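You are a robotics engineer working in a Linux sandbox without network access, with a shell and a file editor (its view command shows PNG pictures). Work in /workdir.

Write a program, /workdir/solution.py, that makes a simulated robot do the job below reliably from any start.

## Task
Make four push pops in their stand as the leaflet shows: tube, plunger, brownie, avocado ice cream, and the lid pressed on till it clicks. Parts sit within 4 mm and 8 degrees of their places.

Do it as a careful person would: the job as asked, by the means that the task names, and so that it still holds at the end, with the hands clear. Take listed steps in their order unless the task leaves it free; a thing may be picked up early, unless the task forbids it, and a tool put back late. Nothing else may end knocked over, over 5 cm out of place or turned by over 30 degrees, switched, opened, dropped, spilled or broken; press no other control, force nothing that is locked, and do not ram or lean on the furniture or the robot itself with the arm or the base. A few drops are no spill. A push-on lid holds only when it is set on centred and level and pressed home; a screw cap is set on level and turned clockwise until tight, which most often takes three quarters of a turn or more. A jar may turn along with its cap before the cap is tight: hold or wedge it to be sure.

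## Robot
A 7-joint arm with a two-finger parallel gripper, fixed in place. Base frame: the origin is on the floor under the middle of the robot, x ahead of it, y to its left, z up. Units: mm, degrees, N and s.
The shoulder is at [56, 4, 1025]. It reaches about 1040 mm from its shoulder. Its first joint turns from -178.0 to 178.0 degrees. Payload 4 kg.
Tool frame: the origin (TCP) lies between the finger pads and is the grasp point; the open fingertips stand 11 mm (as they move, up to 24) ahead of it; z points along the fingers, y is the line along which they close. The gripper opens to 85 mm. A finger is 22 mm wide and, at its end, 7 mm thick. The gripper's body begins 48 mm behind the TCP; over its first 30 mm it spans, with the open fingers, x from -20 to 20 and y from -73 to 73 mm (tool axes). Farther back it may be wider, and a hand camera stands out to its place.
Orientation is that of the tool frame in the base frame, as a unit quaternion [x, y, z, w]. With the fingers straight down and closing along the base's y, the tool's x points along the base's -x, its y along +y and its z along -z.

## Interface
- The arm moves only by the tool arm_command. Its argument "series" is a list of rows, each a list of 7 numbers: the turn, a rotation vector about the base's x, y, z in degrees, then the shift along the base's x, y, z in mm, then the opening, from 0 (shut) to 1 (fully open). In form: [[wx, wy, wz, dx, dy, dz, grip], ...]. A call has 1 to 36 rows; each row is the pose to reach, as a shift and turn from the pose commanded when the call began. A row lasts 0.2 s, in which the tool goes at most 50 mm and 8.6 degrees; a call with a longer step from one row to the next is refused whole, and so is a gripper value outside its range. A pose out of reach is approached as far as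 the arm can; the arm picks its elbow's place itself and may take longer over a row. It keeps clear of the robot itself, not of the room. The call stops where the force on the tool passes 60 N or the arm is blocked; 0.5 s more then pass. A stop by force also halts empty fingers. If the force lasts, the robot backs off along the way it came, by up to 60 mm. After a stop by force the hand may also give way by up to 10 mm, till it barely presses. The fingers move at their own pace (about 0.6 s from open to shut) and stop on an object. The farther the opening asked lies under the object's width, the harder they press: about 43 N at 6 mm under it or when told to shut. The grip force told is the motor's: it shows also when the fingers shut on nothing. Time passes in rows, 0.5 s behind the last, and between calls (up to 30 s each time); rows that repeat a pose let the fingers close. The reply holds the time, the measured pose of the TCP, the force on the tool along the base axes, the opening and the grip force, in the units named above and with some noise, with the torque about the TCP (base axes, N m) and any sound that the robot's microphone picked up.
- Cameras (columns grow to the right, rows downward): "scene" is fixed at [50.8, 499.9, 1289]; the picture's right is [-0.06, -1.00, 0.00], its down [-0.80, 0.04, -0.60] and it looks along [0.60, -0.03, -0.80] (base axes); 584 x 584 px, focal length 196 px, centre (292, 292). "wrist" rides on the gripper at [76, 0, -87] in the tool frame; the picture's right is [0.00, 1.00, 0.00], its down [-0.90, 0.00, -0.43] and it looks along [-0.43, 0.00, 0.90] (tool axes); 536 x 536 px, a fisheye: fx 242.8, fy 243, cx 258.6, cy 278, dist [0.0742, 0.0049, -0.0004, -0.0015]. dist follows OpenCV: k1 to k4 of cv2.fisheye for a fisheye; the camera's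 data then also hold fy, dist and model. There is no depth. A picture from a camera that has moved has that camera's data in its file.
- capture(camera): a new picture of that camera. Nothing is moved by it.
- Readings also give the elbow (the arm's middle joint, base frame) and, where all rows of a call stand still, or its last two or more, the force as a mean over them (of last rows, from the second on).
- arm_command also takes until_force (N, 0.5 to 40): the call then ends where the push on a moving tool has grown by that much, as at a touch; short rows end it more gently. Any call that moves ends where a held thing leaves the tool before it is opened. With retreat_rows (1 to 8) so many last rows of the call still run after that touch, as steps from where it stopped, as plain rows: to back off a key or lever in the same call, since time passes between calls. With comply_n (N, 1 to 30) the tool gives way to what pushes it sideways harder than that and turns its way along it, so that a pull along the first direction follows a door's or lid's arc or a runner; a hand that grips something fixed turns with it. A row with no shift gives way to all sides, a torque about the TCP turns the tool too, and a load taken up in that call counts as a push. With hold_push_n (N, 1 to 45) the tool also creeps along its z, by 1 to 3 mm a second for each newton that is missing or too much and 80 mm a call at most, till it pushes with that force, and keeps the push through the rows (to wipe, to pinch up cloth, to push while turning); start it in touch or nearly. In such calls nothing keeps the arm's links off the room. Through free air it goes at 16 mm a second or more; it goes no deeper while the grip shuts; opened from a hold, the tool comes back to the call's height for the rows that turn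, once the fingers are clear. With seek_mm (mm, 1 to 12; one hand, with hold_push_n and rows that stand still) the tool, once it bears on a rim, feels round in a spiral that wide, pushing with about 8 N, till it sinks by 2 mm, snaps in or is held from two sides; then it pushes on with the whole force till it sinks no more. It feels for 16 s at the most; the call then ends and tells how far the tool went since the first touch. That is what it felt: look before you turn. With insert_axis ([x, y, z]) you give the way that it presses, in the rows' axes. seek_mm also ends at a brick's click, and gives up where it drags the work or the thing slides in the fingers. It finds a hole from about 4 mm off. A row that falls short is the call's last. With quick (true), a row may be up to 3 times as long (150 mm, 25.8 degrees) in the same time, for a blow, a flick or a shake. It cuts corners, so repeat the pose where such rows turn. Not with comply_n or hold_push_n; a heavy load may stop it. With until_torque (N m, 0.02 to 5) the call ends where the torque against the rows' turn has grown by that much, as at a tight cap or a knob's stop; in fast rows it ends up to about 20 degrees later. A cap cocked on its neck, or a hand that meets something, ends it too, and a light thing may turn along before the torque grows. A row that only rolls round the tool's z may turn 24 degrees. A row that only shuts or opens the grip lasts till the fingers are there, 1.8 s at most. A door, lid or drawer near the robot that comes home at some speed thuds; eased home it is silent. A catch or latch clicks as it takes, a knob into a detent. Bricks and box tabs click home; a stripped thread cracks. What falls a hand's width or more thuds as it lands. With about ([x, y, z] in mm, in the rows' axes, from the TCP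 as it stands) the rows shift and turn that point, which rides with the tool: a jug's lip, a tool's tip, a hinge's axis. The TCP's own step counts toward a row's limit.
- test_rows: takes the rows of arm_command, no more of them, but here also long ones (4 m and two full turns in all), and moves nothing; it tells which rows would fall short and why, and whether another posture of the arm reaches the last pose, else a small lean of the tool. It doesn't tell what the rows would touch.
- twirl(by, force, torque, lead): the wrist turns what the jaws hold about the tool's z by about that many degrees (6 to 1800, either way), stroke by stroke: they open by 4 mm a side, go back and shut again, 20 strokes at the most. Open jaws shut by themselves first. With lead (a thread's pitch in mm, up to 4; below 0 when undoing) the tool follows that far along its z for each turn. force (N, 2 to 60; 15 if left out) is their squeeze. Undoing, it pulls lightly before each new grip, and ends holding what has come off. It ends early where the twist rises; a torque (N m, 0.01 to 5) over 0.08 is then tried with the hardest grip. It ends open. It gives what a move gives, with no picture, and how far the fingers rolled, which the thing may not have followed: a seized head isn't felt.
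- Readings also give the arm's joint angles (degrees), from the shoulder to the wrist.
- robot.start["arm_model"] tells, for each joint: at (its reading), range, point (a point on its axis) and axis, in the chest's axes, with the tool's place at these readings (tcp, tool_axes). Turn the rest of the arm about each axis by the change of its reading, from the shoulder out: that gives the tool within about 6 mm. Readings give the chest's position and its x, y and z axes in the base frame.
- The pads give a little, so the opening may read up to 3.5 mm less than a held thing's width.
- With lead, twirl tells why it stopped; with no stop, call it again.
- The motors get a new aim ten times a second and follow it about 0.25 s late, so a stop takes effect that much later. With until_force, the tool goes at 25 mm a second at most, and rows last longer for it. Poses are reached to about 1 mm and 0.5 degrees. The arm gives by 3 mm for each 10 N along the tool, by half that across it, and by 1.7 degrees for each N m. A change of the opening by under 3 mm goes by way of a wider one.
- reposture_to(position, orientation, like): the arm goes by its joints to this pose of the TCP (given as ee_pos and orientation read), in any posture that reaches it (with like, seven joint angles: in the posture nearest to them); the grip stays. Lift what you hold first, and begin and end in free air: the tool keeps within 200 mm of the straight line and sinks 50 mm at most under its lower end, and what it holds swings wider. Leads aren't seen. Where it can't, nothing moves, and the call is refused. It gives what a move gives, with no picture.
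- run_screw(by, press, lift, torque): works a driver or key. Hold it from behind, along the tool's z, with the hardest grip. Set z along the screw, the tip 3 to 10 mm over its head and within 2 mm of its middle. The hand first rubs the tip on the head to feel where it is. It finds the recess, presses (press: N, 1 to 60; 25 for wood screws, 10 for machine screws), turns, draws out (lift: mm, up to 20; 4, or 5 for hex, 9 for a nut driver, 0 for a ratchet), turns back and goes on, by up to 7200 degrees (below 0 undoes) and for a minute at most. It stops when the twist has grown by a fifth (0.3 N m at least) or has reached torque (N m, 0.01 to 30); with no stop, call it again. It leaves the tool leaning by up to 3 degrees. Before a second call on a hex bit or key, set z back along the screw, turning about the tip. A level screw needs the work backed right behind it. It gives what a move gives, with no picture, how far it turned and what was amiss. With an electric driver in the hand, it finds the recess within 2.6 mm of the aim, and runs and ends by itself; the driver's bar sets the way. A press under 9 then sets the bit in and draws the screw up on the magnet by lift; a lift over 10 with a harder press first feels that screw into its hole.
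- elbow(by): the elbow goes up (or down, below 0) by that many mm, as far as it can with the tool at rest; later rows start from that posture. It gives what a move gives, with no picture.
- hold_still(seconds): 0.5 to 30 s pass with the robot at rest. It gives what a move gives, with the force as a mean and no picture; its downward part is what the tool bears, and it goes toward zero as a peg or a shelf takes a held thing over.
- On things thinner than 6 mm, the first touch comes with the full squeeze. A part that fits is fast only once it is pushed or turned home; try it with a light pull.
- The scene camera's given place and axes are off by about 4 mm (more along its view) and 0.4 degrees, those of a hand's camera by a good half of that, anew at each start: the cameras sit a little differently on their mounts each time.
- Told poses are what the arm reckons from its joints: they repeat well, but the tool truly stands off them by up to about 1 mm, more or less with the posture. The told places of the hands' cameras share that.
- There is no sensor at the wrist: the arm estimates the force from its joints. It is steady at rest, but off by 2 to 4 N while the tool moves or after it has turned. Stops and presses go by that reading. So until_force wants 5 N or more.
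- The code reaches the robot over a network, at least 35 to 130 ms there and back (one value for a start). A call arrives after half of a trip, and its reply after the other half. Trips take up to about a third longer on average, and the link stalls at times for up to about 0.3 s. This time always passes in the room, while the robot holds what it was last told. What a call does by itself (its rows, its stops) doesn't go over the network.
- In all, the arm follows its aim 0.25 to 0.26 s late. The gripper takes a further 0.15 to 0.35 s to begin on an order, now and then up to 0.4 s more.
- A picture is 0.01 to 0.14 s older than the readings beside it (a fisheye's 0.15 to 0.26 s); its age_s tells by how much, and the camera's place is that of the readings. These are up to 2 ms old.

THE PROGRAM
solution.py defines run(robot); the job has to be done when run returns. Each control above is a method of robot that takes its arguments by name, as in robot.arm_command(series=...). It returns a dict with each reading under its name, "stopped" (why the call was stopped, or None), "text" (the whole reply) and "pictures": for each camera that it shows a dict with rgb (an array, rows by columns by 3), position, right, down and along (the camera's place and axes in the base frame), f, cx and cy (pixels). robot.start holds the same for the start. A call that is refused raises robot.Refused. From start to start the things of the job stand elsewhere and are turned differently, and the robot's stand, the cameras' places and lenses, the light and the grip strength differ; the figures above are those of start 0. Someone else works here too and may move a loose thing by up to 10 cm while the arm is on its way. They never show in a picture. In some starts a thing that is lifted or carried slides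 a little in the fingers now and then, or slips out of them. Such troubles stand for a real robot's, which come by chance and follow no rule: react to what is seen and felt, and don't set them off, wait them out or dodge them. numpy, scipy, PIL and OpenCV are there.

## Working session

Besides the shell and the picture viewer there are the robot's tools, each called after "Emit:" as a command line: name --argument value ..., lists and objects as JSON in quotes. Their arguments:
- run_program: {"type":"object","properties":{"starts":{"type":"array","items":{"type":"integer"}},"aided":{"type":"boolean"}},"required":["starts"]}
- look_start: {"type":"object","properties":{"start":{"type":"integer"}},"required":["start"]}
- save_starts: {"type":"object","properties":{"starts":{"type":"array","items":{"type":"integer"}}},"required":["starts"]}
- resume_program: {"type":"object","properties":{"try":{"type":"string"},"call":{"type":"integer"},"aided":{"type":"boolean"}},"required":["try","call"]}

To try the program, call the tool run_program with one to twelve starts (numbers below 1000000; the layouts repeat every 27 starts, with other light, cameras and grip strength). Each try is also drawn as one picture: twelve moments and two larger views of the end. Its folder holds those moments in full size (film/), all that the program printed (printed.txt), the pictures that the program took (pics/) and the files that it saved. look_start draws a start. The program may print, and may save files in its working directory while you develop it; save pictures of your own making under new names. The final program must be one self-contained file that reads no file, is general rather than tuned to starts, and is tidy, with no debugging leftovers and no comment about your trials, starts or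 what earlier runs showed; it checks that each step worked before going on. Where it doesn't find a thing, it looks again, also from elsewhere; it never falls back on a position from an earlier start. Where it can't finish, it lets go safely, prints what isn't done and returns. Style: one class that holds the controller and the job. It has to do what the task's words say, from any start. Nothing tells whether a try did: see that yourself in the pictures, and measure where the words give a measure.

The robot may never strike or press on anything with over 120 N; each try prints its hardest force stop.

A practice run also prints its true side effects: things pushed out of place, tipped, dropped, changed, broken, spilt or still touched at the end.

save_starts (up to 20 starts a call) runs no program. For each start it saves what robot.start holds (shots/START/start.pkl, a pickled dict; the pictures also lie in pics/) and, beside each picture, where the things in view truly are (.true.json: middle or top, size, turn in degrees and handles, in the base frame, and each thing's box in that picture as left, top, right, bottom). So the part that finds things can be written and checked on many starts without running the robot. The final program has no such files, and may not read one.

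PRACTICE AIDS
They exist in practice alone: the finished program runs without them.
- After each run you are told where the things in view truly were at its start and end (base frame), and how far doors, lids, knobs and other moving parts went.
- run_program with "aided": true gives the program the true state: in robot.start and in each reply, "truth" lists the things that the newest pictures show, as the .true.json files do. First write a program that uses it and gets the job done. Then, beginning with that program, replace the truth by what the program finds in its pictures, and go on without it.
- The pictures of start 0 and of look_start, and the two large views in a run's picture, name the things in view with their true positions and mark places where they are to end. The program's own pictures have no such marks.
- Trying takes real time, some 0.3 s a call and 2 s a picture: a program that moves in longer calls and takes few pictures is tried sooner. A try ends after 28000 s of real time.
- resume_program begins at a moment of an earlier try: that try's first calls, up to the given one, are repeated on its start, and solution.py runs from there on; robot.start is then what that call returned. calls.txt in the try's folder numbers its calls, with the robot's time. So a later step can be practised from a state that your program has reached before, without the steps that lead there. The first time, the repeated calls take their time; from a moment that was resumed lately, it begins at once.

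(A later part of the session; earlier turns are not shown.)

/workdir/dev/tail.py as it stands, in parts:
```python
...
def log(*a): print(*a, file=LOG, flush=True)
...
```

Emit:
run_program --starts '[52,54,55,56,57,58,59,60,61,62]' --aided true

```text
start 52: the program ran to its end; ended at 1179 s after 860 calls; force stops 0; side effects: none; picture: runs/030_start52/film.png
truly, at the start (base frame, mm): push pop stand middle [467.0, 152.0, 786.0], turned -91.0 degrees; push pop tube middle [302.0, 371.0, 777.0], turned 160.0 degrees; plunger middle [293.0, 17.0, 753.0], turned -122.0 degrees; brownie round middle [257.0, -78.0, 751.0], turned -139.0 degrees; avocado ice cream round middle [317.0, -161.0, 759.0], turned -176.0 degrees; push pop tube middle [399.0, 367.0, 777.0], turned -102.0 degrees; plunger middle [363.0, 203.0, 780.0], turned -88.0 degrees; brownie round middle [306.0, -245.0, 751.0], turned 105.0 degrees; avocado ice cream round middle [549.0, -81.0, 759.0], turned 9.0 degrees; push pop tube middle [577.0, 307.0, 777.0], turned -80.0 degrees; plunger middle [574.0, 142.0, 753.0], turned 80.0 degrees; brownie round middle [586.0, 19.0, 751.0], turned 126.0 degrees; avocado ice cream round middle [735.0, -143.0, 755.0], turned 124.0 degrees; push pop tube middle [588.0, 379.0, 777.0], turned -97.0 degrees; plunger middle [240.0, 184.0, 747.0], turned 122.0 degrees; brownie round middle [465.0, -163.0, 755.0], turned -17.0 degrees
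truly, at the end (base frame, mm): push pop stand middle [467.0, 152.0, 786.0], turned -91.0 degrees; push pop tube middle [467.0, 38.0, 855.0], turned 170.0 degrees; brownie round middle [468.0, 190.0, 844.0], turned -144.0 degrees; avocado ice cream round middle [469.0, 266.0, 870.0], turned -172.0 degrees; push pop tube middle [468.0, 190.0, 855.0], turned -102.0 degrees; plunger middle [468.0, 190.0, 797.0], turned -91.0 degrees; brownie round middle [468.0, 267.0, 844.0], turned 112.0 degrees; avocado ice cream round middle [468.0, 190.0, 870.0], turned 2.0 degrees; push pop tube middle [469.0, 267.0, 855.0], turned -79.0 degrees; plunger middle [467.0, 114.0, 797.0], turned 61.0 degrees; brownie round middle [466.0, 37.0, 844.0], turned 119.0 degrees; avocado ice cream round middle [467.0, 38.0, 870.0], turned 124.0 degrees; push pop tube middle [467.0, 114.0, 855.0], turned -97.0 degrees; brownie round middle [467.0, 114.0, 844.0], turned -10.0 degrees; push pop lid middle [467.0, 114.0, 890.0], turned -82.0 degrees; push pop lid middle [468.0, 190.0, 890.0], turned -90.0 degrees

start 54: the program ran to its end; ended at 1168 s after 828 calls; force stops 0; side effects: none; picture: runs/030_start54/film.png
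truly, at the start (base frame, mm): push pop stand middle [414.0, 414.0, 786.0], turned -45.0 degrees; push pop tube middle [109.0, 424.0, 777.0], turned 165.0 degrees; plunger middle [181.0, 492.0, 753.0], turned -7.0 degrees; brownie round middle [582.0, 32.0, 751.0], turned 164.0 degrees; avocado ice cream round middle [528.0, -17.0, 755.0], turned -22.0 degrees; push pop tube middle [324.0, 373.0, 777.0], turned 133.0 degrees; plunger middle [440.0, 527.0, 752.0], turned -30.0 degrees; brownie round middle [428.0, 269.0, 751.0], turned 154.0 degrees; avocado ice cream round middle [639.0, 90.0, 755.0], turned 28.0 degrees; push pop tube middle [266.0, 581.0, 777.0], turned 158.0 degrees; plunger middle [264.0, 213.0, 745.0], turned 119.0 degrees; brownie round middle [478.0, 153.0, 755.0], turned 107.0 degrees; avocado ice cream round middle [628.0, 228.0, 759.0], turned -37.0 degrees; push pop tube middle [367.0, 775.0, 777.0], turned 147.0 degrees; plunger middle [325.0, 166.0, 749.0], turned 137.0 degrees; brownie round middle [540.0, 187.0, 755.0], turned 29.0 degrees
truly, at the end (base frame, mm): push pop stand middle [414.0, 414.0, 786.0], turned -45.0 degrees; push pop tube middle [441.0, 387.0, 855.0], turned 166.0 degrees; brownie round middle [333.0, 494.0, 844.0], turned 162.0 degrees; avocado ice cream round middle [385.0, 441.0, 870.0], turned -22.0 degrees; push pop tube middle [386.0, 441.0, 855.0], turned 133.0 degrees; brownie round middle [441.0, 387.0, 844.0], turned 160.0 degrees; push pop tube middle [332.0, 494.0, 855.0], turned 158.0 degrees; brownie round middle [387.0, 440.0, 844.0], turned 114.0 degrees; avocado ice cream round middle [494.0, 333.0, 870.0], turned -30.0 degrees; push pop tube middle [494.0, 332.0, 855.0], turned -168.0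 degrees; plunger middle [386.0, 440.0, 797.0], turned -135.0 degrees; brownie round middle [494.0, 332.0, 844.0], turned 40.0 degrees; avocado ice cream round middle [332.0, 494.0, 870.0], turned -177.0 degrees; push pop lid middle [441.0, 387.0, 890.0], turned -51.0 degrees; push pop lid middle [386.0, 441.0, 890.0], turned -90.0 degrees; push pop lid middle [332.0, 494.0, 890.0], turned -50.0 degrees

start 55: the program ran to its end; ended at 1302 s after 911 calls; force stops 0; side effects: none; picture: runs/030_start55/film.png
truly, at the start (base frame, mm): push pop stand middle [414.0, -414.0, 786.0], turned -135.0 degrees; push pop tube middle [441.0, -106.0, 777.0], turned -139.0 degrees; plunger middle [450.0, -231.0, 753.0], turned -167.0 degrees; brownie round middle [131.0, -476.0, 755.0], turned -135.0 degrees; avocado ice cream round middle [47.0, -460.0, 755.0], turned -44.0 degrees; push pop tube middle [502.0, -159.0, 777.0], turned -135.0 degrees; plunger middle [308.0, -403.0, 752.0], turned -153.0 degrees; brownie round middle [211.0, -542.0, 755.0], turned 154.0 degrees; avocado ice cream round middle [132.0, -613.0, 759.0], turned -155.0 degrees; push pop tube middle [570.0, -253.0, 777.0], turned -92.0 degrees; plunger middle [318.0, -205.0, 752.0], turned -57.0 degrees; brownie round middle [419.0, -542.0, 751.0], turned -137.0 degrees; avocado ice cream round middle [248.0, -702.0, 759.0], turned -139.0 degrees; push pop tube middle [620.0, -330.0, 777.0], turned 139.0 degrees; plunger middle [167.0, -344.0, 752.0], turned -56.0 degrees; brownie round middle [28.0, -605.0, 751.0], turned 83.0 degrees
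truly, at the end (base frame, mm): push pop stand middle [414.0, -414.0, 786.0], turned -135.0 degrees; plunger middle [441.0, -387.0, 797.0], turned 137.0 degrees; brownie round middle [441.0, -386.0, 844.0], turned -150.0 degrees; push pop tube middle [386.0, -440.0, 855.0], turned -136.0 degrees; push pop tube middle [495.0, -333.0, 855.0], turned -93.0 degrees; brownie round middle [386.0, -441.0, 844.0], turned -144.0 degrees; avocado ice cream round middle [440.0, -385.0, 870.0], turned -140.0 degrees; push pop tube middle [440.0, -386.0, 855.0], turned 139.0 degrees; brownie round middle [495.0, -334.0, 844.0], turned 73.0 degrees; avocado ice cream round middle [495.0, -332.0, 870.0], turned 178.0 degrees; push pop lid middle [386.0, -440.0, 890.0], turned -113.0 degrees; push pop lid middle [440.0, -386.0, 890.0], turned -135.0 degrees; push pop lid middle [495.0, -333.0, 890.0], turned -138.0 degrees; push pop lid middle [333.0, -494.0, 890.0], turned -168.0 degrees; plunger rack middle [304.0, -304.0, 760.0], turned -135.0 degrees; chilled steel tray middle [182.0, -581.0, 744.0], turned -135.0 degrees

start 56: the program ran to its end; ended at 1294 s after 901 calls; force stops 0; side effects: none; picture: runs/030_start56/film.png
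truly, at the start (base frame, mm): push pop stand middle [485.0, -50.0, 786.0], turned -90.0 degrees; push pop tube middle [279.0, 131.0, 777.0], turned -8.0 degrees; plunger middle [365.0, 97.0, 753.0], turned 72.0 degrees; brownie round middle [323.0, -450.0, 751.0], turned -16.0 degrees; avocado ice cream round middle [298.0, -299.0, 759.0], turned 7.0 degrees; push pop tube middle [375.0, 188.0, 777.0], turned -98.0 degrees; plunger middle [391.0, -25.0, 752.0], turned 113.0 degrees; brownie round middle [372.0, -320.0, 755.0], turned 81.0 degrees; avocado ice cream round middle [623.0, -345.0, 755.0], turned 81.0 degrees; push pop tube middle [651.0, 217.0, 777.0], turned -16.0 degrees; plunger middle [568.0, -49.0, 752.0], turned 106.0 degrees; brownie round middle [594.0, -130.0, 751.0], turned 85.0 degrees; avocado ice cream round middle [530.0, -288.0, 759.0], turned 7.0 degrees; push pop tube middle [572.0, 190.0, 777.0], turned -95.0 degrees; plunger middle [292.0, -147.0, 770.0], turned 115.0 degrees; brownie round middle [447.0, -428.0, 751.0], turned 156.0 degrees
truly, at the end (base frame, mm): push pop stand middle [485.0, -50.0, 786.0], turned -90.0 degrees; push pop tube middle [486.0, -164.0, 855.0], turned 8.0 degrees; brownie round middle [483.0, 64.0, 844.0], turned -4.0 degrees; avocado ice cream round middle [485.0, -88.0, 870.0], turned 13.0 degrees; push pop tube middle [485.0, -11.0, 855.0], turned -98.0 degrees; plunger middle [486.0, -88.0, 797.0], turned -124.0 degrees; brownie round middle [486.0, -88.0, 844.0], turned 79.0 degrees; avocado ice cream round middle [485.0, -164.0, 870.0], turned 91.0 degrees; push pop tube middle [486.0, -87.0, 855.0], turned -17.0 degrees; plunger middle [485.0, -11.0, 797.0], turned -49.0 degrees; avocado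 ice cream round middle [484.0, -11.0, 870.0], turned 22.0 degrees; push pop tube middle [485.0, 65.0, 855.0], turned -95.0 degrees; brownie round middle [486.0, -11.0, 844.0], turned 154.0 degrees; avocado ice cream round middle [483.0, 65.0, 870.0], turned 173.0 degrees; push pop lid middle [486.0, -164.0, 890.0], turned -119.0 degrees; push pop lid middle [486.0, -87.0, 890.0], turned -90.0 degrees

start 57: the program ran to its end; ended at 1289 s after 903 calls; force stops 0; side effects: none; picture: runs/030_start57/film.png
truly, at the start (base frame, mm): push pop stand middle [535.0, -200.0, 786.0], turned -90.0 degrees; push pop tube middle [291.0, -19.0, 777.0], turned -105.0 degrees; plunger middle [298.0, -253.0, 752.0], turned 27.0 degrees; brownie round middle [306.0, -354.0, 751.0], turned -102.0 degrees; avocado ice cream round middle [423.0, -602.0, 755.0], turned -31.0 degrees; push pop tube middle [398.0, -13.0, 777.0], turned -17.0 degrees; plunger middle [436.0, -133.0, 752.0], turned -8.0 degrees; brownie round middle [452.0, -505.0, 755.0], turned 120.0 degrees; avocado ice cream round middle [353.0, -586.0, 755.0], turned 100.0 degrees; push pop tube middle [477.0, 14.0, 777.0], turned -102.0 degrees; plunger middle [439.0, -272.0, 752.0], turned 95.0 degrees; brownie round middle [649.0, -303.0, 751.0], turned -49.0 degrees; avocado ice cream round middle [519.0, -481.0, 759.0], turned 72.0 degrees; push pop tube middle [595.0, 22.0, 777.0], turned -92.0 degrees; plunger middle [380.0, -309.0, 780.0], turned -90.0 degrees; brownie round middle [733.0, -444.0, 751.0], turned -161.0 degrees
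truly, at the end (base frame, mm): push pop stand middle [535.0, -200.0, 786.0], turned -90.0 degrees; plunger middle [536.0, -162.0, 797.0], turned -19.0 degrees; avocado ice cream round middle [536.0, -85.0, 870.0], turned -37.0 degrees; push pop tube middle [536.0, -238.0, 855.0], turned -17.0 degrees; brownie round middle [536.0, -162.0, 844.0], turned 109.0 degrees; avocado ice cream round middle [536.0, -162.0, 870.0], turned 102.0 degrees; push pop tube middle [535.0, -85.0, 855.0], turned -102.0 degrees; push pop tube middle [536.0, -162.0, 855.0], turned -92.0 degrees; brownie round middle [535.0, -85.0, 844.0], turned -158.0 degrees; push pop lid middle [535.0, -313.0, 890.0], turned -60.0 degrees; push pop lid middle [536.0, -162.0, 890.0], turned -93.0 degrees; push pop lid middle [535.0, -85.0, 890.0], turned -83.0 degrees; push pop lid middle [536.0, -238.0, 890.0], turned -90.0 degrees; plunger rack middle [379.0, -200.0, 760.0], turned -90.0 degrees; chilled steel tray middle [490.0, -482.0, 744.0], turned -90.0 degrees; push pop leaflet middle [814.0, -175.0, 873.0], turned -92.0 degrees

start 58: the program ran to its end; ended at 2520 s after 1821 calls; force stops 0; side effects: none; picture: runs/030_start58/film.png
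truly, at the start (base frame, mm): push pop stand middle [435.0, -200.0, 786.0], turned -90.0 degrees; push pop tube middle [237.0, 8.0, 777.0], turned -94.0 degrees; plunger middle [213.0, -133.0, 752.0], turned -176.0 degrees; brownie round middle [413.0, -458.0, 755.0], turned 108.0 degrees; avocado ice cream round middle [282.0, -586.0, 755.0], turned 117.0 degrees; push pop tube middle [342.0, 13.0, 777.0], turned -77.0 degrees; plunger middle [229.0, -184.0, 752.0], turned -43.0 degrees; brownie round middle [539.0, -338.0, 751.0], turned -119.0 degrees; avocado ice cream round middle [435.0, -529.0, 759.0], turned 8.0 degrees; push pop tube middle [443.0, 94.0, 777.0], turned -175.0 degrees; plunger middle [279.0, -90.0, 780.0], turned -63.0 degrees; brownie round middle [343.0, -202.0, 751.0], turned -84.0 degrees; avocado ice cream round middle [412.0, -589.0, 755.0], turned -98.0 degrees; push pop tube middle [448.0, 9.0, 777.0], turned -91.0 degrees; plunger middle [319.0, -357.0, 752.0], turned 142.0 degrees; brownie round middle [522.0, -492.0, 755.0], turned 66.0 degrees
truly, at the end (base frame, mm): push pop stand middle [435.0, -200.0, 786.0], turned -90.0 degrees; push pop tube middle [435.0, -313.0, 855.0], turned -42.0 degrees; plunger middle [441.0, -235.0, 869.0], turned -54.0 degrees; brownie round middle [413.0, -458.0, 755.0], turned 108.0 degrees; avocado ice cream round middle [433.0, -85.0, 870.0], turned 127.0 degrees; push pop tube middle [435.0, -237.0, 855.0], turned -116.0 degrees; plunger middle [436.0, -237.0, 797.0], turned -32.0 degrees; brownie round middle [434.0, -86.0, 844.0], turned -118.0 degrees; push pop tube middle [435.0, -161.0, 855.0], turned -174.0 degrees; brownie round middle [435.0, -162.0, 844.0], turned -137.0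 degrees; avocado ice cream round middle [412.0, -589.0, 755.0], turned -98.0 degrees; push pop tube middle [434.0, -86.0, 855.0], turned -92.0 degrees; plunger middle [435.0, -162.0, 797.0], turned 137.0 degrees; brownie round middle [522.0, -492.0, 755.0], turned 66.0 degrees; avocado ice cream round middle [669.0, -564.0, 755.0], turned -71.0 degrees; push pop lid middle [248.0, 98.0, 749.0], turned -88.0 degrees
Not done: push pop 1 lacks its plunger, brownie, ice cream, lid.
Not done: push pop 2 lacks its plunger, brownie, ice cream, lid.

start 59: the program ran to its end; ended at 1106 s after 792 calls; force stops 0; side effects: none; picture: runs/030_start59/film.png
truly, at the start (base frame, mm): push pop stand middle [520.0, 308.0, 786.0], turned -45.0 degrees; push pop tube middle [241.0, 317.0, 777.0], turned -23.0 degrees; plunger middle [322.0, 285.0, 780.0], turned -46.0 degrees; brownie round middle [627.0, 56.0, 755.0], turned 100.0 degrees; avocado ice cream round middle [516.0, 180.0, 755.0], turned 42.0 degrees; push pop tube middle [470.0, 632.0, 777.0], turned 32.0 degrees; plunger middle [372.0, 232.0, 780.0], turned -46.0 degrees; brownie round middle [855.0, 257.0, 751.0], turned -164.0 degrees; avocado ice cream round middle [706.0, 134.0, 759.0], turned 66.0 degrees; push pop tube middle [347.0, 463.0, 777.0], turned -97.0 degrees; plunger middle [382.0, 165.0, 770.0], turned -72.0 degrees; brownie round middle [563.0, -56.0, 751.0], turned 48.0 degrees; avocado ice cream round middle [667.0, -101.0, 755.0], turned 110.0 degrees; push pop tube middle [524.0, 436.0, 777.0], turned 58.0 degrees; plunger middle [344.0, 352.0, 752.0], turned 59.0 degrees; brownie round middle [882.0, 150.0, 751.0], turned 144.0 degrees
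truly, at the end (base frame, mm): push pop stand middle [520.0, 308.0, 786.0], turned -45.0 degrees; push pop tube middle [547.0, 281.0, 855.0], turned -23.0 degrees; push pop tube middle [600.0, 227.0, 855.0], turned 17.0 degrees; plunger middle [494.0, 335.0, 797.0], turned -43.0 degrees; brownie round middle [440.0, 388.0, 844.0], turned -162.0 degrees; push pop tube middle [493.0, 335.0, 855.0], turned -97.0 degrees; brownie round middle [547.0, 280.0, 844.0], turned 51.0 degrees; avocado ice cream round middle [440.0, 389.0, 870.0], turned 117.0 degrees; push pop tube middle [440.0, 388.0, 855.0], turned 58.0 degrees; brownie round middle [494.0, 334.0, 844.0], turned 146.0 degrees; avocado ice cream round middle [494.0, 336.0, 870.0], turned -165.0 degrees; push pop lid middle [600.0, 227.0, 890.0], turned -147.0 degrees; push pop lid middle [547.0, 281.0, 890.0], turned -42.0 degrees; push pop lid middle [493.0, 335.0, 890.0], turned -45.0 degrees; push pop lid middle [440.0, 388.0, 890.0], turned -53.0 degrees; plunger rack middle [397.0, 206.0, 760.0], turned -46.0 degrees

start 60: the program ran to its end; ended at 1163 s after 858 calls; force stops 0; side effects: none; picture: runs/030_start60/film.png
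truly, at the start (base frame, mm): push pop stand middle [574.0, 421.0, 786.0], turned 139.0 degrees; push pop tube middle [286.0, 291.0, 777.0], turned 148.0 degrees; plunger middle [521.0, 225.0, 752.0], turned -136.0 degrees; brownie round middle [872.0, 308.0, 751.0], turned 50.0 degrees; avocado ice cream round middle [838.0, 125.0, 755.0], turned 10.0 degrees; push pop tube middle [414.0, 436.0, 777.0], turned 142.0 degrees; plunger middle [198.0, 378.0, 751.0], turned 140.0 degrees; brownie round middle [564.0, 285.0, 751.0], turned 67.0 degrees; avocado ice cream round middle [653.0, 61.0, 759.0], turned -156.0 degrees; push pop tube middle [480.0, 339.0, 777.0], turned 0.0 degrees; plunger middle [366.0, 247.0, 752.0], turned 27.0 degrees; brownie round middle [656.0, 181.0, 755.0], turned 18.0 degrees; avocado ice cream round middle [594.0, 124.0, 759.0], turned -32.0 degrees; push pop tube middle [376.0, 598.0, 777.0], turned 178.0 degrees; plunger middle [462.0, 161.0, 753.0], turned 35.0 degrees; brownie round middle [764.0, 206.0, 755.0], turned -136.0 degrees
truly, at the end (base frame, mm): push pop stand middle [574.0, 421.0, 786.0], turned 139.0 degrees; push pop tube middle [660.0, 346.0, 855.0], turned 147.0 degrees; plunger middle [544.0, 446.0, 797.0], turned -137.0 degrees; brownie round middle [488.0, 496.0, 844.0], turned 62.0 degrees; avocado ice cream round middle [489.0, 497.0, 870.0], turned 12.0 degrees; push pop tube middle [489.0, 497.0, 855.0], turned 143.0 degrees; brownie round middle [604.0, 396.0, 844.0], turned 80.0 degrees; avocado ice cream round middle [545.0, 447.0, 870.0], turned -154.0 degrees; push pop tube middle [545.0, 447.0, 855.0], turned 0.0 degrees; brownie round middle [544.0, 446.0, 844.0], turned -11.0 degrees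; push pop tube middle [603.0, 397.0, 855.0], turned 178.0 degrees; avocado ice cream round middle [662.0, 346.0, 870.0], turned -24.0 degrees; push pop lid middle [603.0, 397.0, 890.0], turned -45.0 degrees; push pop lid middle [545.0, 447.0, 890.0], turned -60.0 degrees; push pop lid middle [489.0, 497.0, 890.0], turned 147.0 degrees; push pop lid middle [660.0, 346.0, 890.0], turned 170.0 degrees

start 61: the program ran to its end; ended at 1578 s after 1060 calls; force stops 0; side effects: none; picture: runs/030_start61/film.png
truly, at the start (base frame, mm): push pop stand middle [378.0, -378.0, 786.0], turned -135.0 degrees; push pop tube middle [425.0, -104.0, 777.0], turned 76.0 degrees; plunger middle [252.0, -167.0, 752.0], turned -22.0 degrees; brownie round middle [50.0, -473.0, 755.0], turned -24.0 degrees; avocado ice cream round middle [56.0, -607.0, 755.0], turned -97.0 degrees; push pop tube middle [469.0, -168.0, 777.0], turned -129.0 degrees; plunger middle [491.0, -423.0, 752.0], turned 118.0 degrees; brownie round middle [148.0, -493.0, 755.0], turned -135.0 degrees; avocado ice cream round middle [389.0, -512.0, 755.0], turned -150.0 degrees; push pop tube middle [520.0, -217.0, 777.0], turned -133.0 degrees; plunger middle [373.0, -258.0, 752.0], turned 137.0 degrees; brownie round middle [311.0, -679.0, 751.0], turned -115.0 degrees; avocado ice cream round middle [156.0, -712.0, 755.0], turned 131.0 degrees; push pop tube middle [582.0, -315.0, 777.0], turned -49.0 degrees; plunger middle [198.0, -390.0, 753.0], turned -79.0 degrees; brownie round middle [291.0, -757.0, 751.0], turned 61.0 degrees
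truly, at the end (base frame, mm): push pop stand middle [378.0, -378.0, 786.0], turned -135.0 degrees; push pop tube middle [298.0, -459.0, 855.0], turned 76.0 degrees; avocado ice cream round middle [405.0, -350.0, 870.0], turned -105.0 degrees; push pop tube middle [405.0, -351.0, 855.0], turned -136.0 degrees; push pop tube middle [352.0, -405.0, 855.0], turned -133.0 degrees; plunger middle [405.0, -351.0, 797.0], turned -174.0 degrees; brownie round middle [405.0, -351.0, 844.0], turned -101.0 degrees; avocado ice cream round middle [458.0, -297.0, 870.0], turned 135.0 degrees; push pop tube middle [459.0, -297.0, 855.0], turned -49.0 degrees; brownie round middle [457.0, -298.0, 844.0], turned 67.0 degrees; push pop lid middle [298.0, -459.0, 890.0], turned -153.0 degrees; push pop lid middle [459.0, -297.0, 890.0], turned -138.0 degrees; push pop lid middle [405.0, -351.0, 890.0], turned -135.0 degrees; push pop lid middle [352.0, -405.0, 890.0], turned -143.0 degrees; plunger rack middle [269.0, -269.0, 760.0], turned -135.0 degrees; chilled steel tray middle [147.0, -546.0, 744.0], turned -135.0 degrees

start 62: the program ran to its end; ended at 1219 s after 856 calls; force stops 0; side effects: none; picture: runs/030_start62/film.png
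truly, at the start (base frame, mm): push pop stand middle [435.0, -200.0, 786.0], turned -90.0 degrees; push pop tube middle [325.0, 24.0, 777.0], turned -96.0 degrees; plunger middle [249.0, -37.0, 752.0], turned -65.0 degrees; brownie round middle [212.0, -268.0, 751.0], turned -76.0 degrees; avocado ice cream round middle [490.0, -535.0, 759.0], turned -142.0 degrees; push pop tube middle [506.0, 17.0, 777.0], turned 142.0 degrees; plunger middle [232.0, -142.0, 752.0], turned -153.0 degrees; brownie round middle [341.0, -458.0, 755.0], turned -33.0 degrees; avocado ice cream round middle [262.0, -433.0, 759.0], turned 175.0 degrees; push pop tube middle [420.0, 32.0, 777.0], turned 76.0 degrees; plunger middle [340.0, -135.0, 759.0], turned 93.0 degrees; brownie round middle [472.0, -428.0, 755.0], turned 3.0 degrees; avocado ice cream round middle [297.0, -591.0, 755.0], turned -136.0 degrees; push pop tube middle [539.0, -103.0, 777.0], turned 1.0 degrees; plunger middle [273.0, -339.0, 776.0], turned -171.0 degrees; brownie round middle [401.0, -591.0, 751.0], turned -135.0 degrees
truly, at the end (base frame, mm): push pop stand middle [435.0, -200.0, 786.0], turned -90.0 degrees; plunger middle [435.0, -162.0, 797.0], turned -149.0 degrees; push pop tube middle [435.0, -161.0, 855.0], turned 142.0 degrees; avocado ice cream round middle [437.0, -85.0, 870.0], turned 178.0 degrees; push pop tube middle [436.0, -238.0, 855.0], turned 76.0 degrees; brownie round middle [435.0, -161.0, 844.0], turned 6.0 degrees; avocado ice cream round middle [435.0, -160.0, 870.0], turned -137.0 degrees; push pop tube middle [436.0, -86.0, 855.0], turned 2.0 degrees; brownie round middle [435.0, -86.0, 844.0], turned -135.0 degrees; push pop lid middle [436.0, -314.0, 890.0],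 turned -73.0 degrees; push pop lid middle [436.0, -238.0, 890.0], turned -166.0 degrees; push pop lid middle [436.0, -86.0, 890.0], turned -93.0 degrees; push pop lid middle [435.0, -161.0, 890.0], turned -11.0 degrees; plunger rack middle [280.0, -200.0, 760.0], turned -90.0 degrees; chilled steel tray middle [390.0, -482.0, 744.0], turned -90.0 degrees; push pop leaflet middle [698.0, -193.0, 873.0], turned -84.0 degrees
```

```bash
cd /workdir; grep -vE "shift|centre|sit #0|True" runs/030_start58/log.txt | sed -n '18,110p' | cut -c1-190 | grep -v "^  held.*\[0\.[5-9]"
```

```text
  carry #122 low 26 top 29 dj 1.0 j3 6.7 0.2s
  sit #140 tube [ 0.3 -0.2] e 0.65 c 0.62
  seat #140 tube 1 ok t[  1.4  -0.5 855. ]/0
PLAN #140 tube [-198.5  207.4  777. ] -> 0 cost 1.0 lean -25.0 w 50+14 tilt 25 1s
  grip #152 w 49.7 [-0.   0.   0.5]
  carry #154 low 34 top 28 dj 0.0 j3 -12.2 0.2s
  sit #181 tube [-0.2  0.4] e 0.65 c 0.66
  seat #181 tube 0 ok t[  0.4   0.5 855. ]/0
PLAN #181 plunger [-156.8  111.   812.2] -> 3 cost 0.4 lean -15.0 w 43+14 tilt 12 1s
  grip #193 w 41.6 [-0.2  0.   0.4]
  carry #195 low 17 top 12 dj 1.0 j3 -7.9 0.1s
  sit #220 plunger [0.4 0.2] e 0.74 c 1.07
  seat #220 plunger 3 ok p[  0.5  -0.5 797. ]/0 t[  0.5  -0.5 855. ]/0
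PLAN #220 plunger [-227.9   -5.3  761.6] -> 1 cost 1.3 lean 25.0 w 43+14 tilt 49 1s
  grip #232 w 41.9 [-1.   0.   0.8]
  carry #234 low 26 top 12 dj 1.0 j3 -0.7 0.1s
  sit #255 plunger [ 0.8 -0.1] e 0.47 c 1.07
  seat #261 plunger 1 ABSENT t[  1.4  -0.5 855. ]/0 p[  1.4  -0.5 797. ]/0
STOCK #273 4 missing [0, 1, 0, 0, 0] min score 1
STOCK #309 12 missing [0, 1, 0, 0, 0] min score 0.38
    found plunger [187.1 529.7 769.1] tilt 106 sc 0.38 
STOCK #321 4 missing [0, 1, 0, 0, 0] min score 0.39
    found plunger [333.6 178.  761.4] tilt 111 sc 0.39 
STOCK #321 12 missing [0, 1, 0, 0, 0] min score 0.31
    found plunger [187.4 529.6 769.4] tilt 107 sc 0.31 
  sit #327 plunger [ 3.2 -2.4] e 0.45 c 0.13
  seat #333 plunger 0 ABSENT t[  0.4   0.5 855. ]/0
  sit #339 plunger [0.7 0. ] e 0.47 c 1.07
  seat #345 plunger 1 ABSENT t[  1.4  -0.5 855. ]/0 p[  1.4  -0.5 797. ]/0
  sit #351 plunger [ 3.4 -1.6] e 0.50 c 0.15
  seat #357 plunger 2 ABSENT t[  0.5  -0.5 855. ]/0
  sit #363 plunger [0.3 0.2] e 0.73 c 1.07
  seat #369 plunger 3 ABSENT p[  0.5  -0.5 797. ]/0 t[  0.5  -0.5 855. ]/0
PLAN #369 plunger [ -98.6 -131.7  761.4] -> [ -0.  250.  762.6] cost 2.1 lean -157.2 w 9+14 tilt 16 15s
  grip #381 w 10.1 [-0.   0.   0.1]
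  carry #383 low 36 top 100 dj 0.0 j3 -18.2 0.2s
  held #385  [-0.2 -0.2  0.1] lean 67.1 [0.43, 0.62, 0.28] z 835.2 p[  0.5  -0.1 827. ]/75
  held #389  [-0.2 -0.   0.1] lean 0.1 [0.43, 0.58, 0.26] z 782.6 p[  1.1   0.3 774. ]/75
STOCK #407 4 missing [0, 1, 0, 0, 0] min score 0.32
    found plunger [  0.3 249.7 761.1] tilt 74 sc 0.66 p[-14.7 -26.2 752. ]/74
    found plunger [-119.1 -342.   757.9] tilt 152 sc 0.32 
STOCK #443 12 missing [0, 1, 0, 0, 0] min score 0.33
    found plunger [192.5 543.6 746.5] tilt 156 sc 0.33 
STOCK #455 4 missing [0, 1, 0, 0, 0] min score 0.38
    found plunger [331.5 176.7 760.5] tilt 118 sc 0.38 
STOCK #455 12 missing [0, 1, 0, 0, 0] min score 0.33
    found plunger [171.3 541.2 765.9] tilt 104 sc 0.33 
  sit #461 plunger [ 3.1 -2.3] e 0.48 c 0.14
  seat #467 plunger 0 ABSENT t[  0.4   0.5 855. ]/0
  sit #473 plunger [0.7 0. ] e 0.46 c 1.07
  seat #479 plunger 1 ABSENT t[  1.4  -0.5 855. ]/0 p[  1.4  -0.5 797. ]/0
  sit #485 plunger [ 3.3 -1.7] e 0.51 c 0.14
  seat #491 plunger 2 ABSENT t[  0.5  -0.5 855. ]/0
  sit #497 plunger [0.2 0.2] e 0.72 c 1.07
  seat #503 plunger 3 ABSENT p[  0.5  -0.5 797. ]/0 t[  0.5  -0.5 855. ]/0
PLAN #503 plunger [  0.2 249.7 761.1] -> 2 cost 1.4 lean -25.0 w 43+14 tilt 49 1s
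  grip #515 w 41.6 [-0.6  0.   0.1]
  carry #517 low 25 top 12 dj 2.0 j3 15.0 0.2s
  sit #539 plunger [-0.7 -0.5] e 0.64 c 1.07
  seat #539 plunger 2 ok t[  0.5  -0.5 855. ]/0 p[ -0.5  -0.5 797. ]/0
PLAN #539 plunger [-225.6   95.6  761.8] -> [ -0.  250.  762.6] cost 2.1 lean -145.9 w 9+14 tilt 27 13s
  grip #551 w 10.1 [0.3 0.  0. ]
  carry #553 low 24 top 20 dj 1.0 j3 -2.3 0.3s
STOCK #584 4 missing [0, 1, 0, 0, 0] min score 0.32
    found plunger [  0.1 250.3 761.1] tilt 74 sc 0.65 p[-14.5 -26.9 753. ]/74
    found plunger [-160.  -337.   759.5] tilt 151 sc 0.32 
STOCK #620 12 missing [0, 1, 0, 0, 0] min score 0.57
  sit #626 plunger [ 3.2 -2.4] e 0.45 c 0.14
  seat #632 plunger 0 ABSENT t[  0.4   0.5 855. ]/0
  sit #638 plunger [0.8 0. ] e 0.48 c 1.07
  seat #644 plunger 1 ABSENT t[  1.4  -0.5 855. ]/0 p[  1.4  -0.5 797. ]/0
  sit #650 plunger [-0.7 -0.5] e 0.62 c 1.07
  seat #656 plunger 2 ABSENT t[  0.5  -0.5 855. ]/0 p[ -0.5  -0.5 797. ]/0
  sit #662 plunger [0.2 0.2] e 0.73 c 1.07
  seat #668 plunger 3 ABSENT p[  0.5  -0.5 797. ]/0 t[  0.5  -0.5 855. ]/0
PLAN #668 plunger [ -0.1 250.1 761.1] -> 1 cost 1.5 lean -25.0 w 43+14 tilt 50 0s
  grip #680 w 42.5 [-0.3  0.  -0.1]
  carry #682 low 31 top 12 dj 1.0 j3 10.0 0.2s
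  #694 arm_command ["stopped in row 6: the force on the tool changed by as much as was asked; the commanded pose now lies on the row's line, as far along as the tool got"] z 921.0 F [0.6, 0.
```

```bash
cd /workdir && cat src/40_see.py | sed -n '250,473p'
```

```text
            contrast[margin(centre, self.tray) > -10] *= 0.5
            contrast[margin(points[:, :24], self.tray).min(1) > 2] = 0.8
        colour = 0.1 + 0.9 * ramp(inside, 0, 0.9) * (0.45 + 0.55 * contrast)
        over_table = points[..., 2] - TABLE
        gaps = np.minimum(over_table, distance(points, self.solids("rack", "stand", "leaflet", "wall")))
        borne = np.minimum(gaps, distance(points, [rods(parts[0])[0] for parts in self.seated if parts]))
        sunk = -np.min([gaps[:, :24].min(1), over_table.min(1), distance(centre, self.solids("stand"))], 0)
        amiss = np.maximum(borne.min(1) - 8, 0) + np.maximum(sunk - 3, 0)
        return (edges + 0.15) / 1.15 * colour - np.minimum(0.015 * amiss, 0.25)

    def search(self, views, kind, centre, axis, rounds=(4, 2.5, 1.5, 1)):
        """Breed the best of these poses until one fits the views."""
        for size in rounds:
            best = np.repeat(np.argsort(-self.plausibility(views, kind, centre, axis))[:12], 25)
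            scale = size * (np.arange(len(best)) % 25 > 0)[:, None]
            centre = centre[best] + scale * self.random.normal(size=(len(best), 3)) * 0.7
            scale[::3] = 0
            axis = unit(axis[best] + scale * self.random.normal(size=(len(best), 3)) * 0.03)
        best = np.argmax(self.plausibility(views, kind, centre, axis))
        return Record(kind=kind, centre=centre[best], axis=axis[best])

    def refine(self, views, part, shifts, leans, reaches=(3, 2, 1.5, 1.5)):
        """A part fitted to the edges; the lengths of the shifts and leans tell how free it is."""
        shifts, leans = np.reshape(shifts, (-1, 3)), np.reshape(leans, (-1, 3))

        def posed(x):
            return Record(kind=part.kind, centre=part.centre + x[:len(shifts)] @ unit(shifts),
                          axis=unit(part.axis + np.radians(x[len(shifts):]) @ unit(leans)))

        def model(x):
            now = posed(x)
            return [(view, *(column[0] for column in outline(now.kind, now.centre[None], now.axis[None], view.eye, 60)))
                    for view in views]

        return self.rated(views, posed(fit_edges(model, length([*shifts, *leans]), reaches)))

    def rated(self, views, part):
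        part.score = self.plausibility(views, part.kind, part.centre[None], part.axis[None])[0]
        return part

    def identify(self, views, kind, seed):
        """The best pose of a part of this kind near a point, from the views that show it best."""
        near = seed + 14 * np.vstack([np.eye(3), -np.eye(3)])
        worth = [in_sight(view, near, project(view, near)).mean() / length(view.eye - seed) for view in views]
        views = [views[index] for index in np.argsort(worth)[::-1][:5] if worth[index] >= 0.15 * max(worth)]
        part = self.search(views, kind, *self.guesses(kind, seed))
        part = self.refine(views, part, 4 * np.eye(3), 8 * np.array(across(part.axis)))
        gap = outer_points(part)[:24, 2].min() - self.floor_under(part.centre)
        if abs(gap) < 5:
            lowered = self.refine(views, Record(kind=kind, centre=part.centre - gap * UP, axis=part.axis),
                                  3 * LEVEL, 2 * np.array(across(part.axis)))
            part = lowered if lowered.score > part.score - 0.04 else part
        return part if kind == "plunger" else self.settle(views, part)

    def settle(self, views, part):
        """Set a part flat on the table or the tray if that fits as well, and tell its top from its bottom."""
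        cupped = part.kind == "lid" and self.open_on_top(views, part)
        centres = (part.centre + self.random.normal(size=(500, 3)) * 7) * [1, 1, 0]
        centres[:, 2] = self.floor_under(part.centre) + SHAPES[part.kind][0][1] + LID_DOME * cupped
        best = np.argmax(self.plausibility(views, part.kind, centres, 0 * centres + UP))
        flat = self.refine(views, Record(kind=part.kind, centre=centres[best], axis=UP), LEVEL * 3, [])
        flat.score += 0.15 * cupped
        part = flat if flat.score > part.score - 0.04 else part
        if part.kind == "tube":
            upside_down = self.closed_on_top(views, part)
        elif part.kind == "lid" and abs(part.axis[2]) > 0.7:
            upside_down = cupped == (part.axis[2] > 0)
        elif part.kind == "lid":
            bulge = mosaic(views, [likeness(view, "lid") for view in views], part.centre + [[-10], [10]] * part.axis)
            upside_down = bulge[0] > bulge[1]
        else:
            upside_down = part.axis[2] < 0
        part.axis = -part.axis if upside_down else part.axis
        return part

    def closed_on_top(self, views, tube):
        """Whether a tube's axis points to its floor, which has a small hole and clouds what is behind it."""
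        ends, axes, signs = tube.centre + [[-36], [36]] * tube.axis, np.array([tube.axis] * 2), np.zeros(2)
        (holes, tangents), (discs, _) = circle(ends, axes, 4.5, 12), circle(ends, axes, 13, 12)
        for view in views:
            pixels, normals = trace(view, holes, tangents)
            clouding = view.wood[1] - sample(view.tone[..., 1], project(view, discs))
            facing = (unit(view.eye - tube.centre) @ tube.axis / length(view.eye - tube.centre)) ** 2
            if in_sight(view, holes, pixels).all():
                signs += facing * (edge_support(view, pixels, normals) + 3 * clouding).mean(1)
        return signs[1] > signs[0]

    def open_on_top(self, views, lid):
        """Whether a lid lies like a cup, so that the foot of its inner wall shows on the far side."""
        axis, support, weight = lid.axis * np.sign(lid.axis[2]), 0, 0
        points, tangents = circle(lid.centre - axis, axis, 25, 36)
        for view in views:
            pixels, normals = trace(view, points, tangents)
            far = (points - lid.centre) @ unit(view.eye - lid.centre) < -6
            weights = (far & in_sight(view, points, pixels)) / length(view.eye - lid.centre) ** 2
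            support, weight = support + weights @ edge_support(view, pixels, normals), weight + weights.sum()
        return support > 0.45 * weight

    def floor_under(self, point):
        return TRAY_FLOOR if margin(point, self.tray) > 0 else TABLE

    def agreement(self, view, part, doubt=1):
        """The share of a part's outline that a view can see, and how well edges and colour there fit it."""
        points, tangents, facing = outline(part.kind, part.centre[None], part.axis[None], view.eye, 60)
        pixels, normals = trace(view, points, tangents)
        seen = facing & in_sight(view, points, pixels)
        colour = resemblance([view], part.kind, part.centre[None], part.axis[None])[1, 0]
        return seen.sum() / facing.sum(), edge_support(view, pixels, normals)[seen].sum() / (seen.sum() + doubt), colour

    def confirm(self, view, part):
        """A loose part as this view shows it; None if it is not there, and the part itself if hidden or in a socket."""
        sight = part.centre + np.arange(25, 200, 8)[:, None] * unit(view.eye - part.centre)
        others = [solid for other in self.parts() if other is not part for solid in rods(other)]
        socketed = any(length(part.centre - self.spot(0, left, SEATS["tube"])) < 3 for left in SOCKETS)
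        if (socketed or length(view.eye - part.centre) > 450 or self.agreement(view, part)[0] < 0.6
                or distance(sight, others + self.solids("clutter")).min() < 2):
            return part
        swivel = [6 * unit(np.cross(part.axis, UP))] if abs(part.axis[2]) < 0.95 else []
        seen = self.refine([view], part, np.diag([4, 4, 0.2]), swivel, (4, 3, 2, 1.5))
        _, edges, colour = self.agreement(view, seen)
        return seen if edges > (0.3 if colour > 0.2 else 0.4) else None

    def measure_held(self, view, held):
        """The held part in the tool's frame: as it was gripped, slid, or slid and turned. Its pixels are masked."""
        pose, closing = (self.position, self.axes), self.axes[:, 1]
        expected = carried(held, pose)
        along = expected.axis if abs(held.axis[1]) < 0.7 else self.axes[:, 2]
        pitch, sight = np.cross(closing, along), unit(expected.centre - view.eye)
        draws = self.random.normal(size=(4, 2000, 1)) * np.linspace(0, 1.3, 2000)[:, None]
        clear, fits = Record(**vars(view)), []
        clear.depth = np.full_like(view.depth, FAR) * (view.depth.max(1, keepdims=True) > 0)
        for sideways, lengthways, swivel, charge in ((1.6, 0.7, 0.7, 0), (7, 7, 1, 0.06), (7, 7, 18, 0.14)):
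            centre = (expected.centre + sideways * draws[0] * pitch + lengthways * draws[1] * along
                      + 0.4 * draws[2] * closing)
            axis = unit(expected.axis + np.radians(swivel) * draws[3] * pitch)
            best = np.argmax(resemblance([clear], held.kind, centre, axis)[0] - 0.012 * np.sum(draws[..., 0] ** 2, 0))
            part = self.refine([clear], Record(kind=held.kind, centre=centre[best], axis=axis[best]),
                               [2 * np.cross(closing, sight), 0.5 * closing, max(0.4 * lengthways, 1) * sight],
                               [swivel * pitch, 0.7 * closing], (2, 1.5, 1.5))
            support = self.agreement(clear, part, doubt=20)[1]
            fits.append((support - charge * (1 if support > 0.45 else 2.5), part))
        seen = max(fits, key=lambda fit: fit[0])[1]
        hide(view, seen)
        return in_tool(seen, pose)

    def sitting(self, views, kind, socket):
        """A part as it would sit in a socket, and how well edges and colour fit it in the worst of the views."""
        centres = self.spot(0, SOCKETS[socket], SEATS[kind]) + self.random.uniform(-3.5, 3.5, (300, 3)) * [1, 1, 0]
        best = np.argmax(resemblance(views, kind, centres, 0 * centres + UP)[0])
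        part = self.refine(views, Record(kind=kind, centre=centres[best], axis=UP), 2 * LEVEL, [], (2, 1.5, 1.5))
        return part, *np.min([self.agreement(view, part)[1:] for view in views], 0)

    def perched(self, views, kind, point):
        """A further part of this kind that lies on the stand or on a tube near this point, if there is one."""
        bare = []
        for view, points, tangents in map(self.stand_edges, views):
            dashes = project(view, points[:, None] + [[-4], [4]] * tangents[:, None])
            view.depth = cv2.polylines(view.depth.copy(), np.int32(dashes + 0.5), False, -FAR, 2)
            bare.append(view)
        known = [other for other in self.parts() if other.kind == kind]
        tubes = [rods(parts[0])[0] for parts in self.seated if parts]
        found = [self.identify(bare, kind, seed) for seed in [point, *(point + 20 * heading(np.arange(0.0, 360, 60)))]]
        return max((part for part in found if apart(part, known) and distance(part.centre + 14 * UP, tubes) > -4
                    and part.score > (0.38 if kind == "tube" else 0.48)), key=lambda part: part.score, default=None)

    def mouth(self, views, socket):
        """Where the mouth of the tube in a socket is."""
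        middle = self.spot(0, SOCKETS[socket], TUBE_RIM)
        points, tangents = (np.vstack(column) for column in zip(*(circle(middle, UP, r, 48) for r in (23, 25))))
        shift = match_edges(lambda x: [(view, points + x @ LEVEL, tangents, True) for view in views],
                            self.random.uniform(-2.5, 2.5, (150, 2)))
        return middle[:2] + 0.8 * shift

    def chances(self, views, kind, known):
        """Points over the table, and how much a further part of this kind seems to be at each."""
        colours = [likeness(view, kind) * ~view.pale for view in views]
        for view, colour in zip(views, colours):
            for part in known:
                if part.kind == kind:
                    colour[cover(view, part)] = 0
                    hide(view, part)
        grid = level_grid(self.stand.centre, self.stand.yaw, (-400, 480), (-520, 700), 4)
        points = grid + (TABLE + np.array([3, 20, 38, 55, 74]))[:, None, None, None] * UP
        colour = mosaic(views, colours, points, doubt=0.5)
        free = (distance(points, self.fixtures["stand"]) > 4) & (distance(points, self.fixtures["leaflet"]) > 12)
        chance = np.array([blur(level, 2) for level in colour])
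        if kind in PALE:
            around = [np.roll(np.where(free, chance, 2), np.int32(10.5 * heading(degrees)[:2]), (1, 2))
                      for degrees in range(0, 360, 30)]
            chance = np.minimum(chance, 1) * (chance - np.maximum(around[:6], around[6:]).min(0) / 2
                                              - np.minimum(around, chance).mean(0) / 2)
            lines = mosaic(views, [blur(dot(view.edges, view.edges), 1) for view in views], points, doubt=0.5)
            chance *= np.where(margin(grid, self.tray) > -8, 0.3, 1)
            chance[1] += 2 * (blur(lines[1], 3) - 0.15) * (margin(grid, self.tray) > 22)
            if kind == "tube":
                off_rim = np.abs(np.hypot(*np.mgrid[-9:10, -9:10]) - 6.2)
                ring = (off_rim < 0.5) / np.sum(off_rim < 0.5) - (off_rim < 2.5) / np.sum(off_rim < 2.5)
                chance[2] += 4 * np.maximum(np.minimum(*(cv2.filter2D(lines[end], -1, ring) for end in (0, -1))), 0)
        chance *= free & (distance(points, [solid for part in known for solid in rods(part)]) > 10)
        chance *= margin(grid, self.table) > -20
        return points, chance * ramp(length(grid - self.stand.centre), 750, 400)

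    def find_parts(self, views, kind, count, known):
        """Up to so many loose parts of this kind, other than the known ones."""
        sure, likely, seeds, chance = [], [], [], None
        while len(sure) < count and len(seeds) < 12 + 2 * count:
            if chance is None:
                points, chance = self.chances(views, kind, known + sure)
            for seed in seeds:
                chance *= length(points - seed) > 20
            if chance.max() < 0.02:
                break
            seeds.append(points[np.unravel_index(np.argmax(chance), chance.shape)])
            part = self.identify(views, kind, seeds[-1])
            part.score -= 0.07 * min(sum(other.kind == kind and not apart(part, [other]) for other in self.phantoms), 2)
            if part.score > SURE and apart(part, known + sure):
                sure, seeds, chance = sure + [part], seeds[:-1], None
            elif part.score > LIKELY:
                likely.append(part)
        for part in sorted(likely, key=lambda part: -part.score):
            if len(sure) < count and apart(part, known + sure):
                sure.append(part)
        return sure
```

```bash
cd /workdir && cat > dev/sitstats.py <<'E'
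import glob,re,numpy as np,sys,collections
Z={'tube':('t',855),'plunger':('p',797),'brownie':('b',844),'ice cream':('a',870),'lid':('l',890)}
D=collections.defaultdict(list)
for f in sorted(glob.glob('/workdir/runs/0*/log.txt')):
    n=int(f.split('/')[-2][:3])
    if n<int(sys.argv[1]): continue
    for l in open(f):
        m=re.match(r'  sit #\d+ (tube|plunger|brownie|ice cream|lid) \[(.*)\] e (\S+) c (\S+)',l)
        if m: k,off,e,c=m[1],np.linalg.norm([float(x) for x in m[2].split()]),float(m[3]),float(m[4])
        m=re.match(r'  seat #(\d+) (?:tube|plunger|brownie|ice cream|lid) \d (\w+)(.*)',l)
        if m:
            T=[(a,float(b.split()[2]),int(t)) for a,b,t in re.findall(r'(\w)\[([^\]]*)\]/(\d+)',m[3])]
            T=[t for t in T if t[0]==Z[k][0]]
            st='seated' if any(abs(t[1]-Z[k][1])<2 for t in T) else 'other' if T else 'unlisted'
            D[k,m[2],st].append((e,c,off,f.split('/')[-2],m[1],T))
for key,v in sorted(D.items()):
    a=np.array([x[:3] for x in v]); print(key,len(v),'e',np.percentile(a[:,0],[0,2,10,50,100]).round(2),'c',np.percentile(a[:,1],[0,2,10,50,100]).round(2),'off',np.percentile(a[:,2],[0,50,100]).round(1))
    if key[2]=='other': print('     ',sorted({(x[0],x[1],round(float(x[2]),1),x[5][0][1:]) for x in v if x[1]>.4})[-14:])
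E
python dev/sitstats.py 16
```

```text
('brownie', 'ABSENT', 'seated') 6 e [0.63 0.63 0.64 0.66 0.71] c [0.75 0.76 0.78 0.86 0.88] off [0.4 1.1 1.8]
('brownie', 'ABSENT', 'unlisted') 5 e [0.06 0.06 0.08 0.1  0.14] c [0. 0. 0. 0. 0.] off [2.8 3.9 4.6]
('brownie', 'STUCK', 'other') 1 e [0.33 0.33 0.33 0.33 0.33] c [0.48 0.48 0.48 0.48 0.48] off [3.6 3.6 3.6]
      [(0.33, 0.48, 3.6, (892.0, 66))]
('brownie', 'STUCK', 'seated') 1 e [0.33 0.33 0.33 0.33 0.33] c [0.83 0.83 0.83 0.83 0.83] off [0.4 0.4 0.4]
('brownie', 'ok', 'seated') 214 e [0.59 0.63 0.66 0.71 0.78] c [0.73 0.77 0.83 0.88 0.93] off [0.1 0.9 2.2]
('ice cream', 'ABSENT', 'seated') 1 e [0.77 0.77 0.77 0.77 0.77] c [0.23 0.23 0.23 0.23 0.23] off [0.2 0.2 0.2]
('ice cream', 'ABSENT', 'unlisted') 2 e [0.12 0.13 0.15 0.29 0.46] c [0. 0. 0. 0. 0.] off [1.1 1.8 2.5]
('ice cream', 'ok', 'seated') 161 e [0.71 0.71 0.73 0.75 0.79] c [0.49 0.84 0.93 0.93 0.93] off [0.1 0.7 2.5]
('ice cream', 'ok', 'unlisted') 53 e [0.7  0.72 0.74 0.75 0.78] c [0.47 0.58 0.93 0.93 0.93] off [0.1 0.9 2.2]
('lid', 'ABSENT', 'unlisted') 19 e [0.22 0.22 0.27 0.36 0.78] c [0.   0.   0.   0.   0.86] off [0.2 3.3 4.7]
('lid', 'STUCK', 'unlisted') 2 e [0.34 0.34 0.35 0.4  0.46] c [0.02 0.03 0.06 0.24 0.46] off [3.2 3.4 3.6]
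('lid', 'ok', 'unlisted') 207 e [0.73 0.75 0.76 0.78 0.8 ] c [0.56 0.81 0.86 0.86 0.93] off [0.  0.6 1.4]
('plunger', 'ABSENT', 'seated') 93 e [0.25 0.33 0.46 0.73 0.78] c [0.   0.   0.   1.07 1.07] off [0.1 0.7 5.9]
('plunger', 'ABSENT', 'unlisted') 148 e [0.17 0.19 0.26 0.4  0.54] c [0.   0.   0.01 0.23 1.07] off [0.3 4.1 6.4]
('plunger', 'STUCK', 'other') 31 e [0.18 0.2  0.22 0.24 0.36] c [0.9  0.9  0.92 0.96 1.01] off [3.2 4.3 6.2]
      [(0.25, 0.92, 6.1, (858.0, 18)), (0.25, 0.96, 3.2, (858.0, 18)), (0.25, 0.96, 4.3, (858.0, 18)), (0.25, 0.97, 3.5, (858.0, 18)), (0.26, 0.94, 6.1, (858.0, 18)), (0.27, 0.92, 3.8, (858.0, 18)), (0.27, 0.97, 4.3, (866.0, 0)), (0.28, 1.01, 4.9, (858.0, 16)), (0.32, 0.97, 6.2, (858.0, 17)), (0.33, 0.96, 5.9, (858.0, 16)), (0.33, 0.96, 6.1, (858.0, 15)), (0.35, 0.95, 6.2, (858.0, 15)), (0.35, 0.96, 6.2, (858.0, 15)), (0.36, 0.98, 6.2, (858.0, 10))]
('plunger', 'STUCK', 'seated') 20 e [0.09 0.12 0.19 0.28 0.72] c [0.88 0.9  0.95 1.01 1.07] off [0.1 4.3 4.9]
('plunger', 'STUCK', 'unlisted') 2 e [0.39 0.39 0.39 0.4  0.4 ] c [0.53 0.53 0.54 0.56 0.6 ] off [3.4 3.5 3.7]
('plunger', 'ok', 'seated') 228 e [0.54 0.57 0.63 0.74 0.79] c [0.85 0.91 0.93 1.07 1.07] off [0.  0.6 1.5]
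('tube', 'ABSENT', 'other') 27 e [0.03 0.04 0.08 0.16 0.26] c [1.36 1.4  1.46 1.52 1.58] off [2.1 2.7 4.6]
      [(0.16, 1.46, 3.9, (853.0, 70)), (0.17, 1.47, 4.6, (853.0, 70)), (0.18, 1.54, 2.2, (853.0, 71)), (0.2, 1.53, 2.1, (853.0, 70)), (0.2, 1.57, 2.6, (853.0, 70)), (0.21, 1.47, 2.8, (853.0, 71)), (0.21, 1.52, 4.3, (853.0, 70)), (0.21, 1.57, 2.6, (853.0, 70)), (0.21, 1.58, 2.4, (853.0, 70)), (0.22, 1.55, 2.3, (853.0, 70)), (0.22, 1.56, 2.6, (853.0, 70)), (0.23, 1.43, 3.3, (853.0, 70)), (0.25, 1.54, 2.6, (853.0, 70)), (0.26, 1.45, 3.4, (853.0, 70))]
('tube', 'ABSENT', 'seated') 96 e [0.2  0.37 0.44 0.61 0.65] c [0.54 0.55 0.57 0.68 1.86] off [0.  0.5 3.1]
('tube', 'ABSENT', 'unlisted') 61 e [0.21 0.28 0.31 0.35 0.42] c [0.02 0.05 0.05 0.08 0.19] off [0.  0.2 2.4]
('tube', 'STUCK', 'other') 12 e [0.07 0.07 0.08 0.17 0.32] c [1.46 1.46 1.48 1.52 1.56] off [0.2 2.5 3.5]
      [(0.07, 1.55, 2.8, (853.0, 71)), (0.08, 1.54, 2.5, (853.0, 71)), (0.11, 1.51, 2.6, (853.0, 71)), (0.11, 1.56, 2.5, (853.0, 71)), (0.14, 1.46, 3.5, (853.0, 71)), (0.14, 1.51, 2.1, (853.0, 71)), (0.2, 1.48, 3.2, (853.0, 71)), (0.2, 1.55, 2.4, (853.0, 70)), (0.21, 1.52, 2.5, (853.0, 70)), (0.22, 1.54, 2.2, (853.0, 70)), (0.27, 1.5, 0.2, (853.0, 70)), (0.32, 1.52, 1.0, (853.0, 70))]
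('tube', 'STUCK', 'seated') 8 e [0.24 0.24 0.24 0.44 0.59] c [0.64 0.73 1.1  1.35 1.74] off [0.5 2.8 3.2]
('tube', 'STUCK', 'unlisted') 2 e [0.31 0.31 0.31 0.32 0.32] c [0.09 0.09 0.09 0.1  0.12] off [0.1 0.2 0.3]
('tube', 'ok', 'seated') 251 e [0.5  0.58 0.6  0.63 0.67] c [0.5  0.53 0.57 0.68 1.35] off [0.  0.3 2. ]
```

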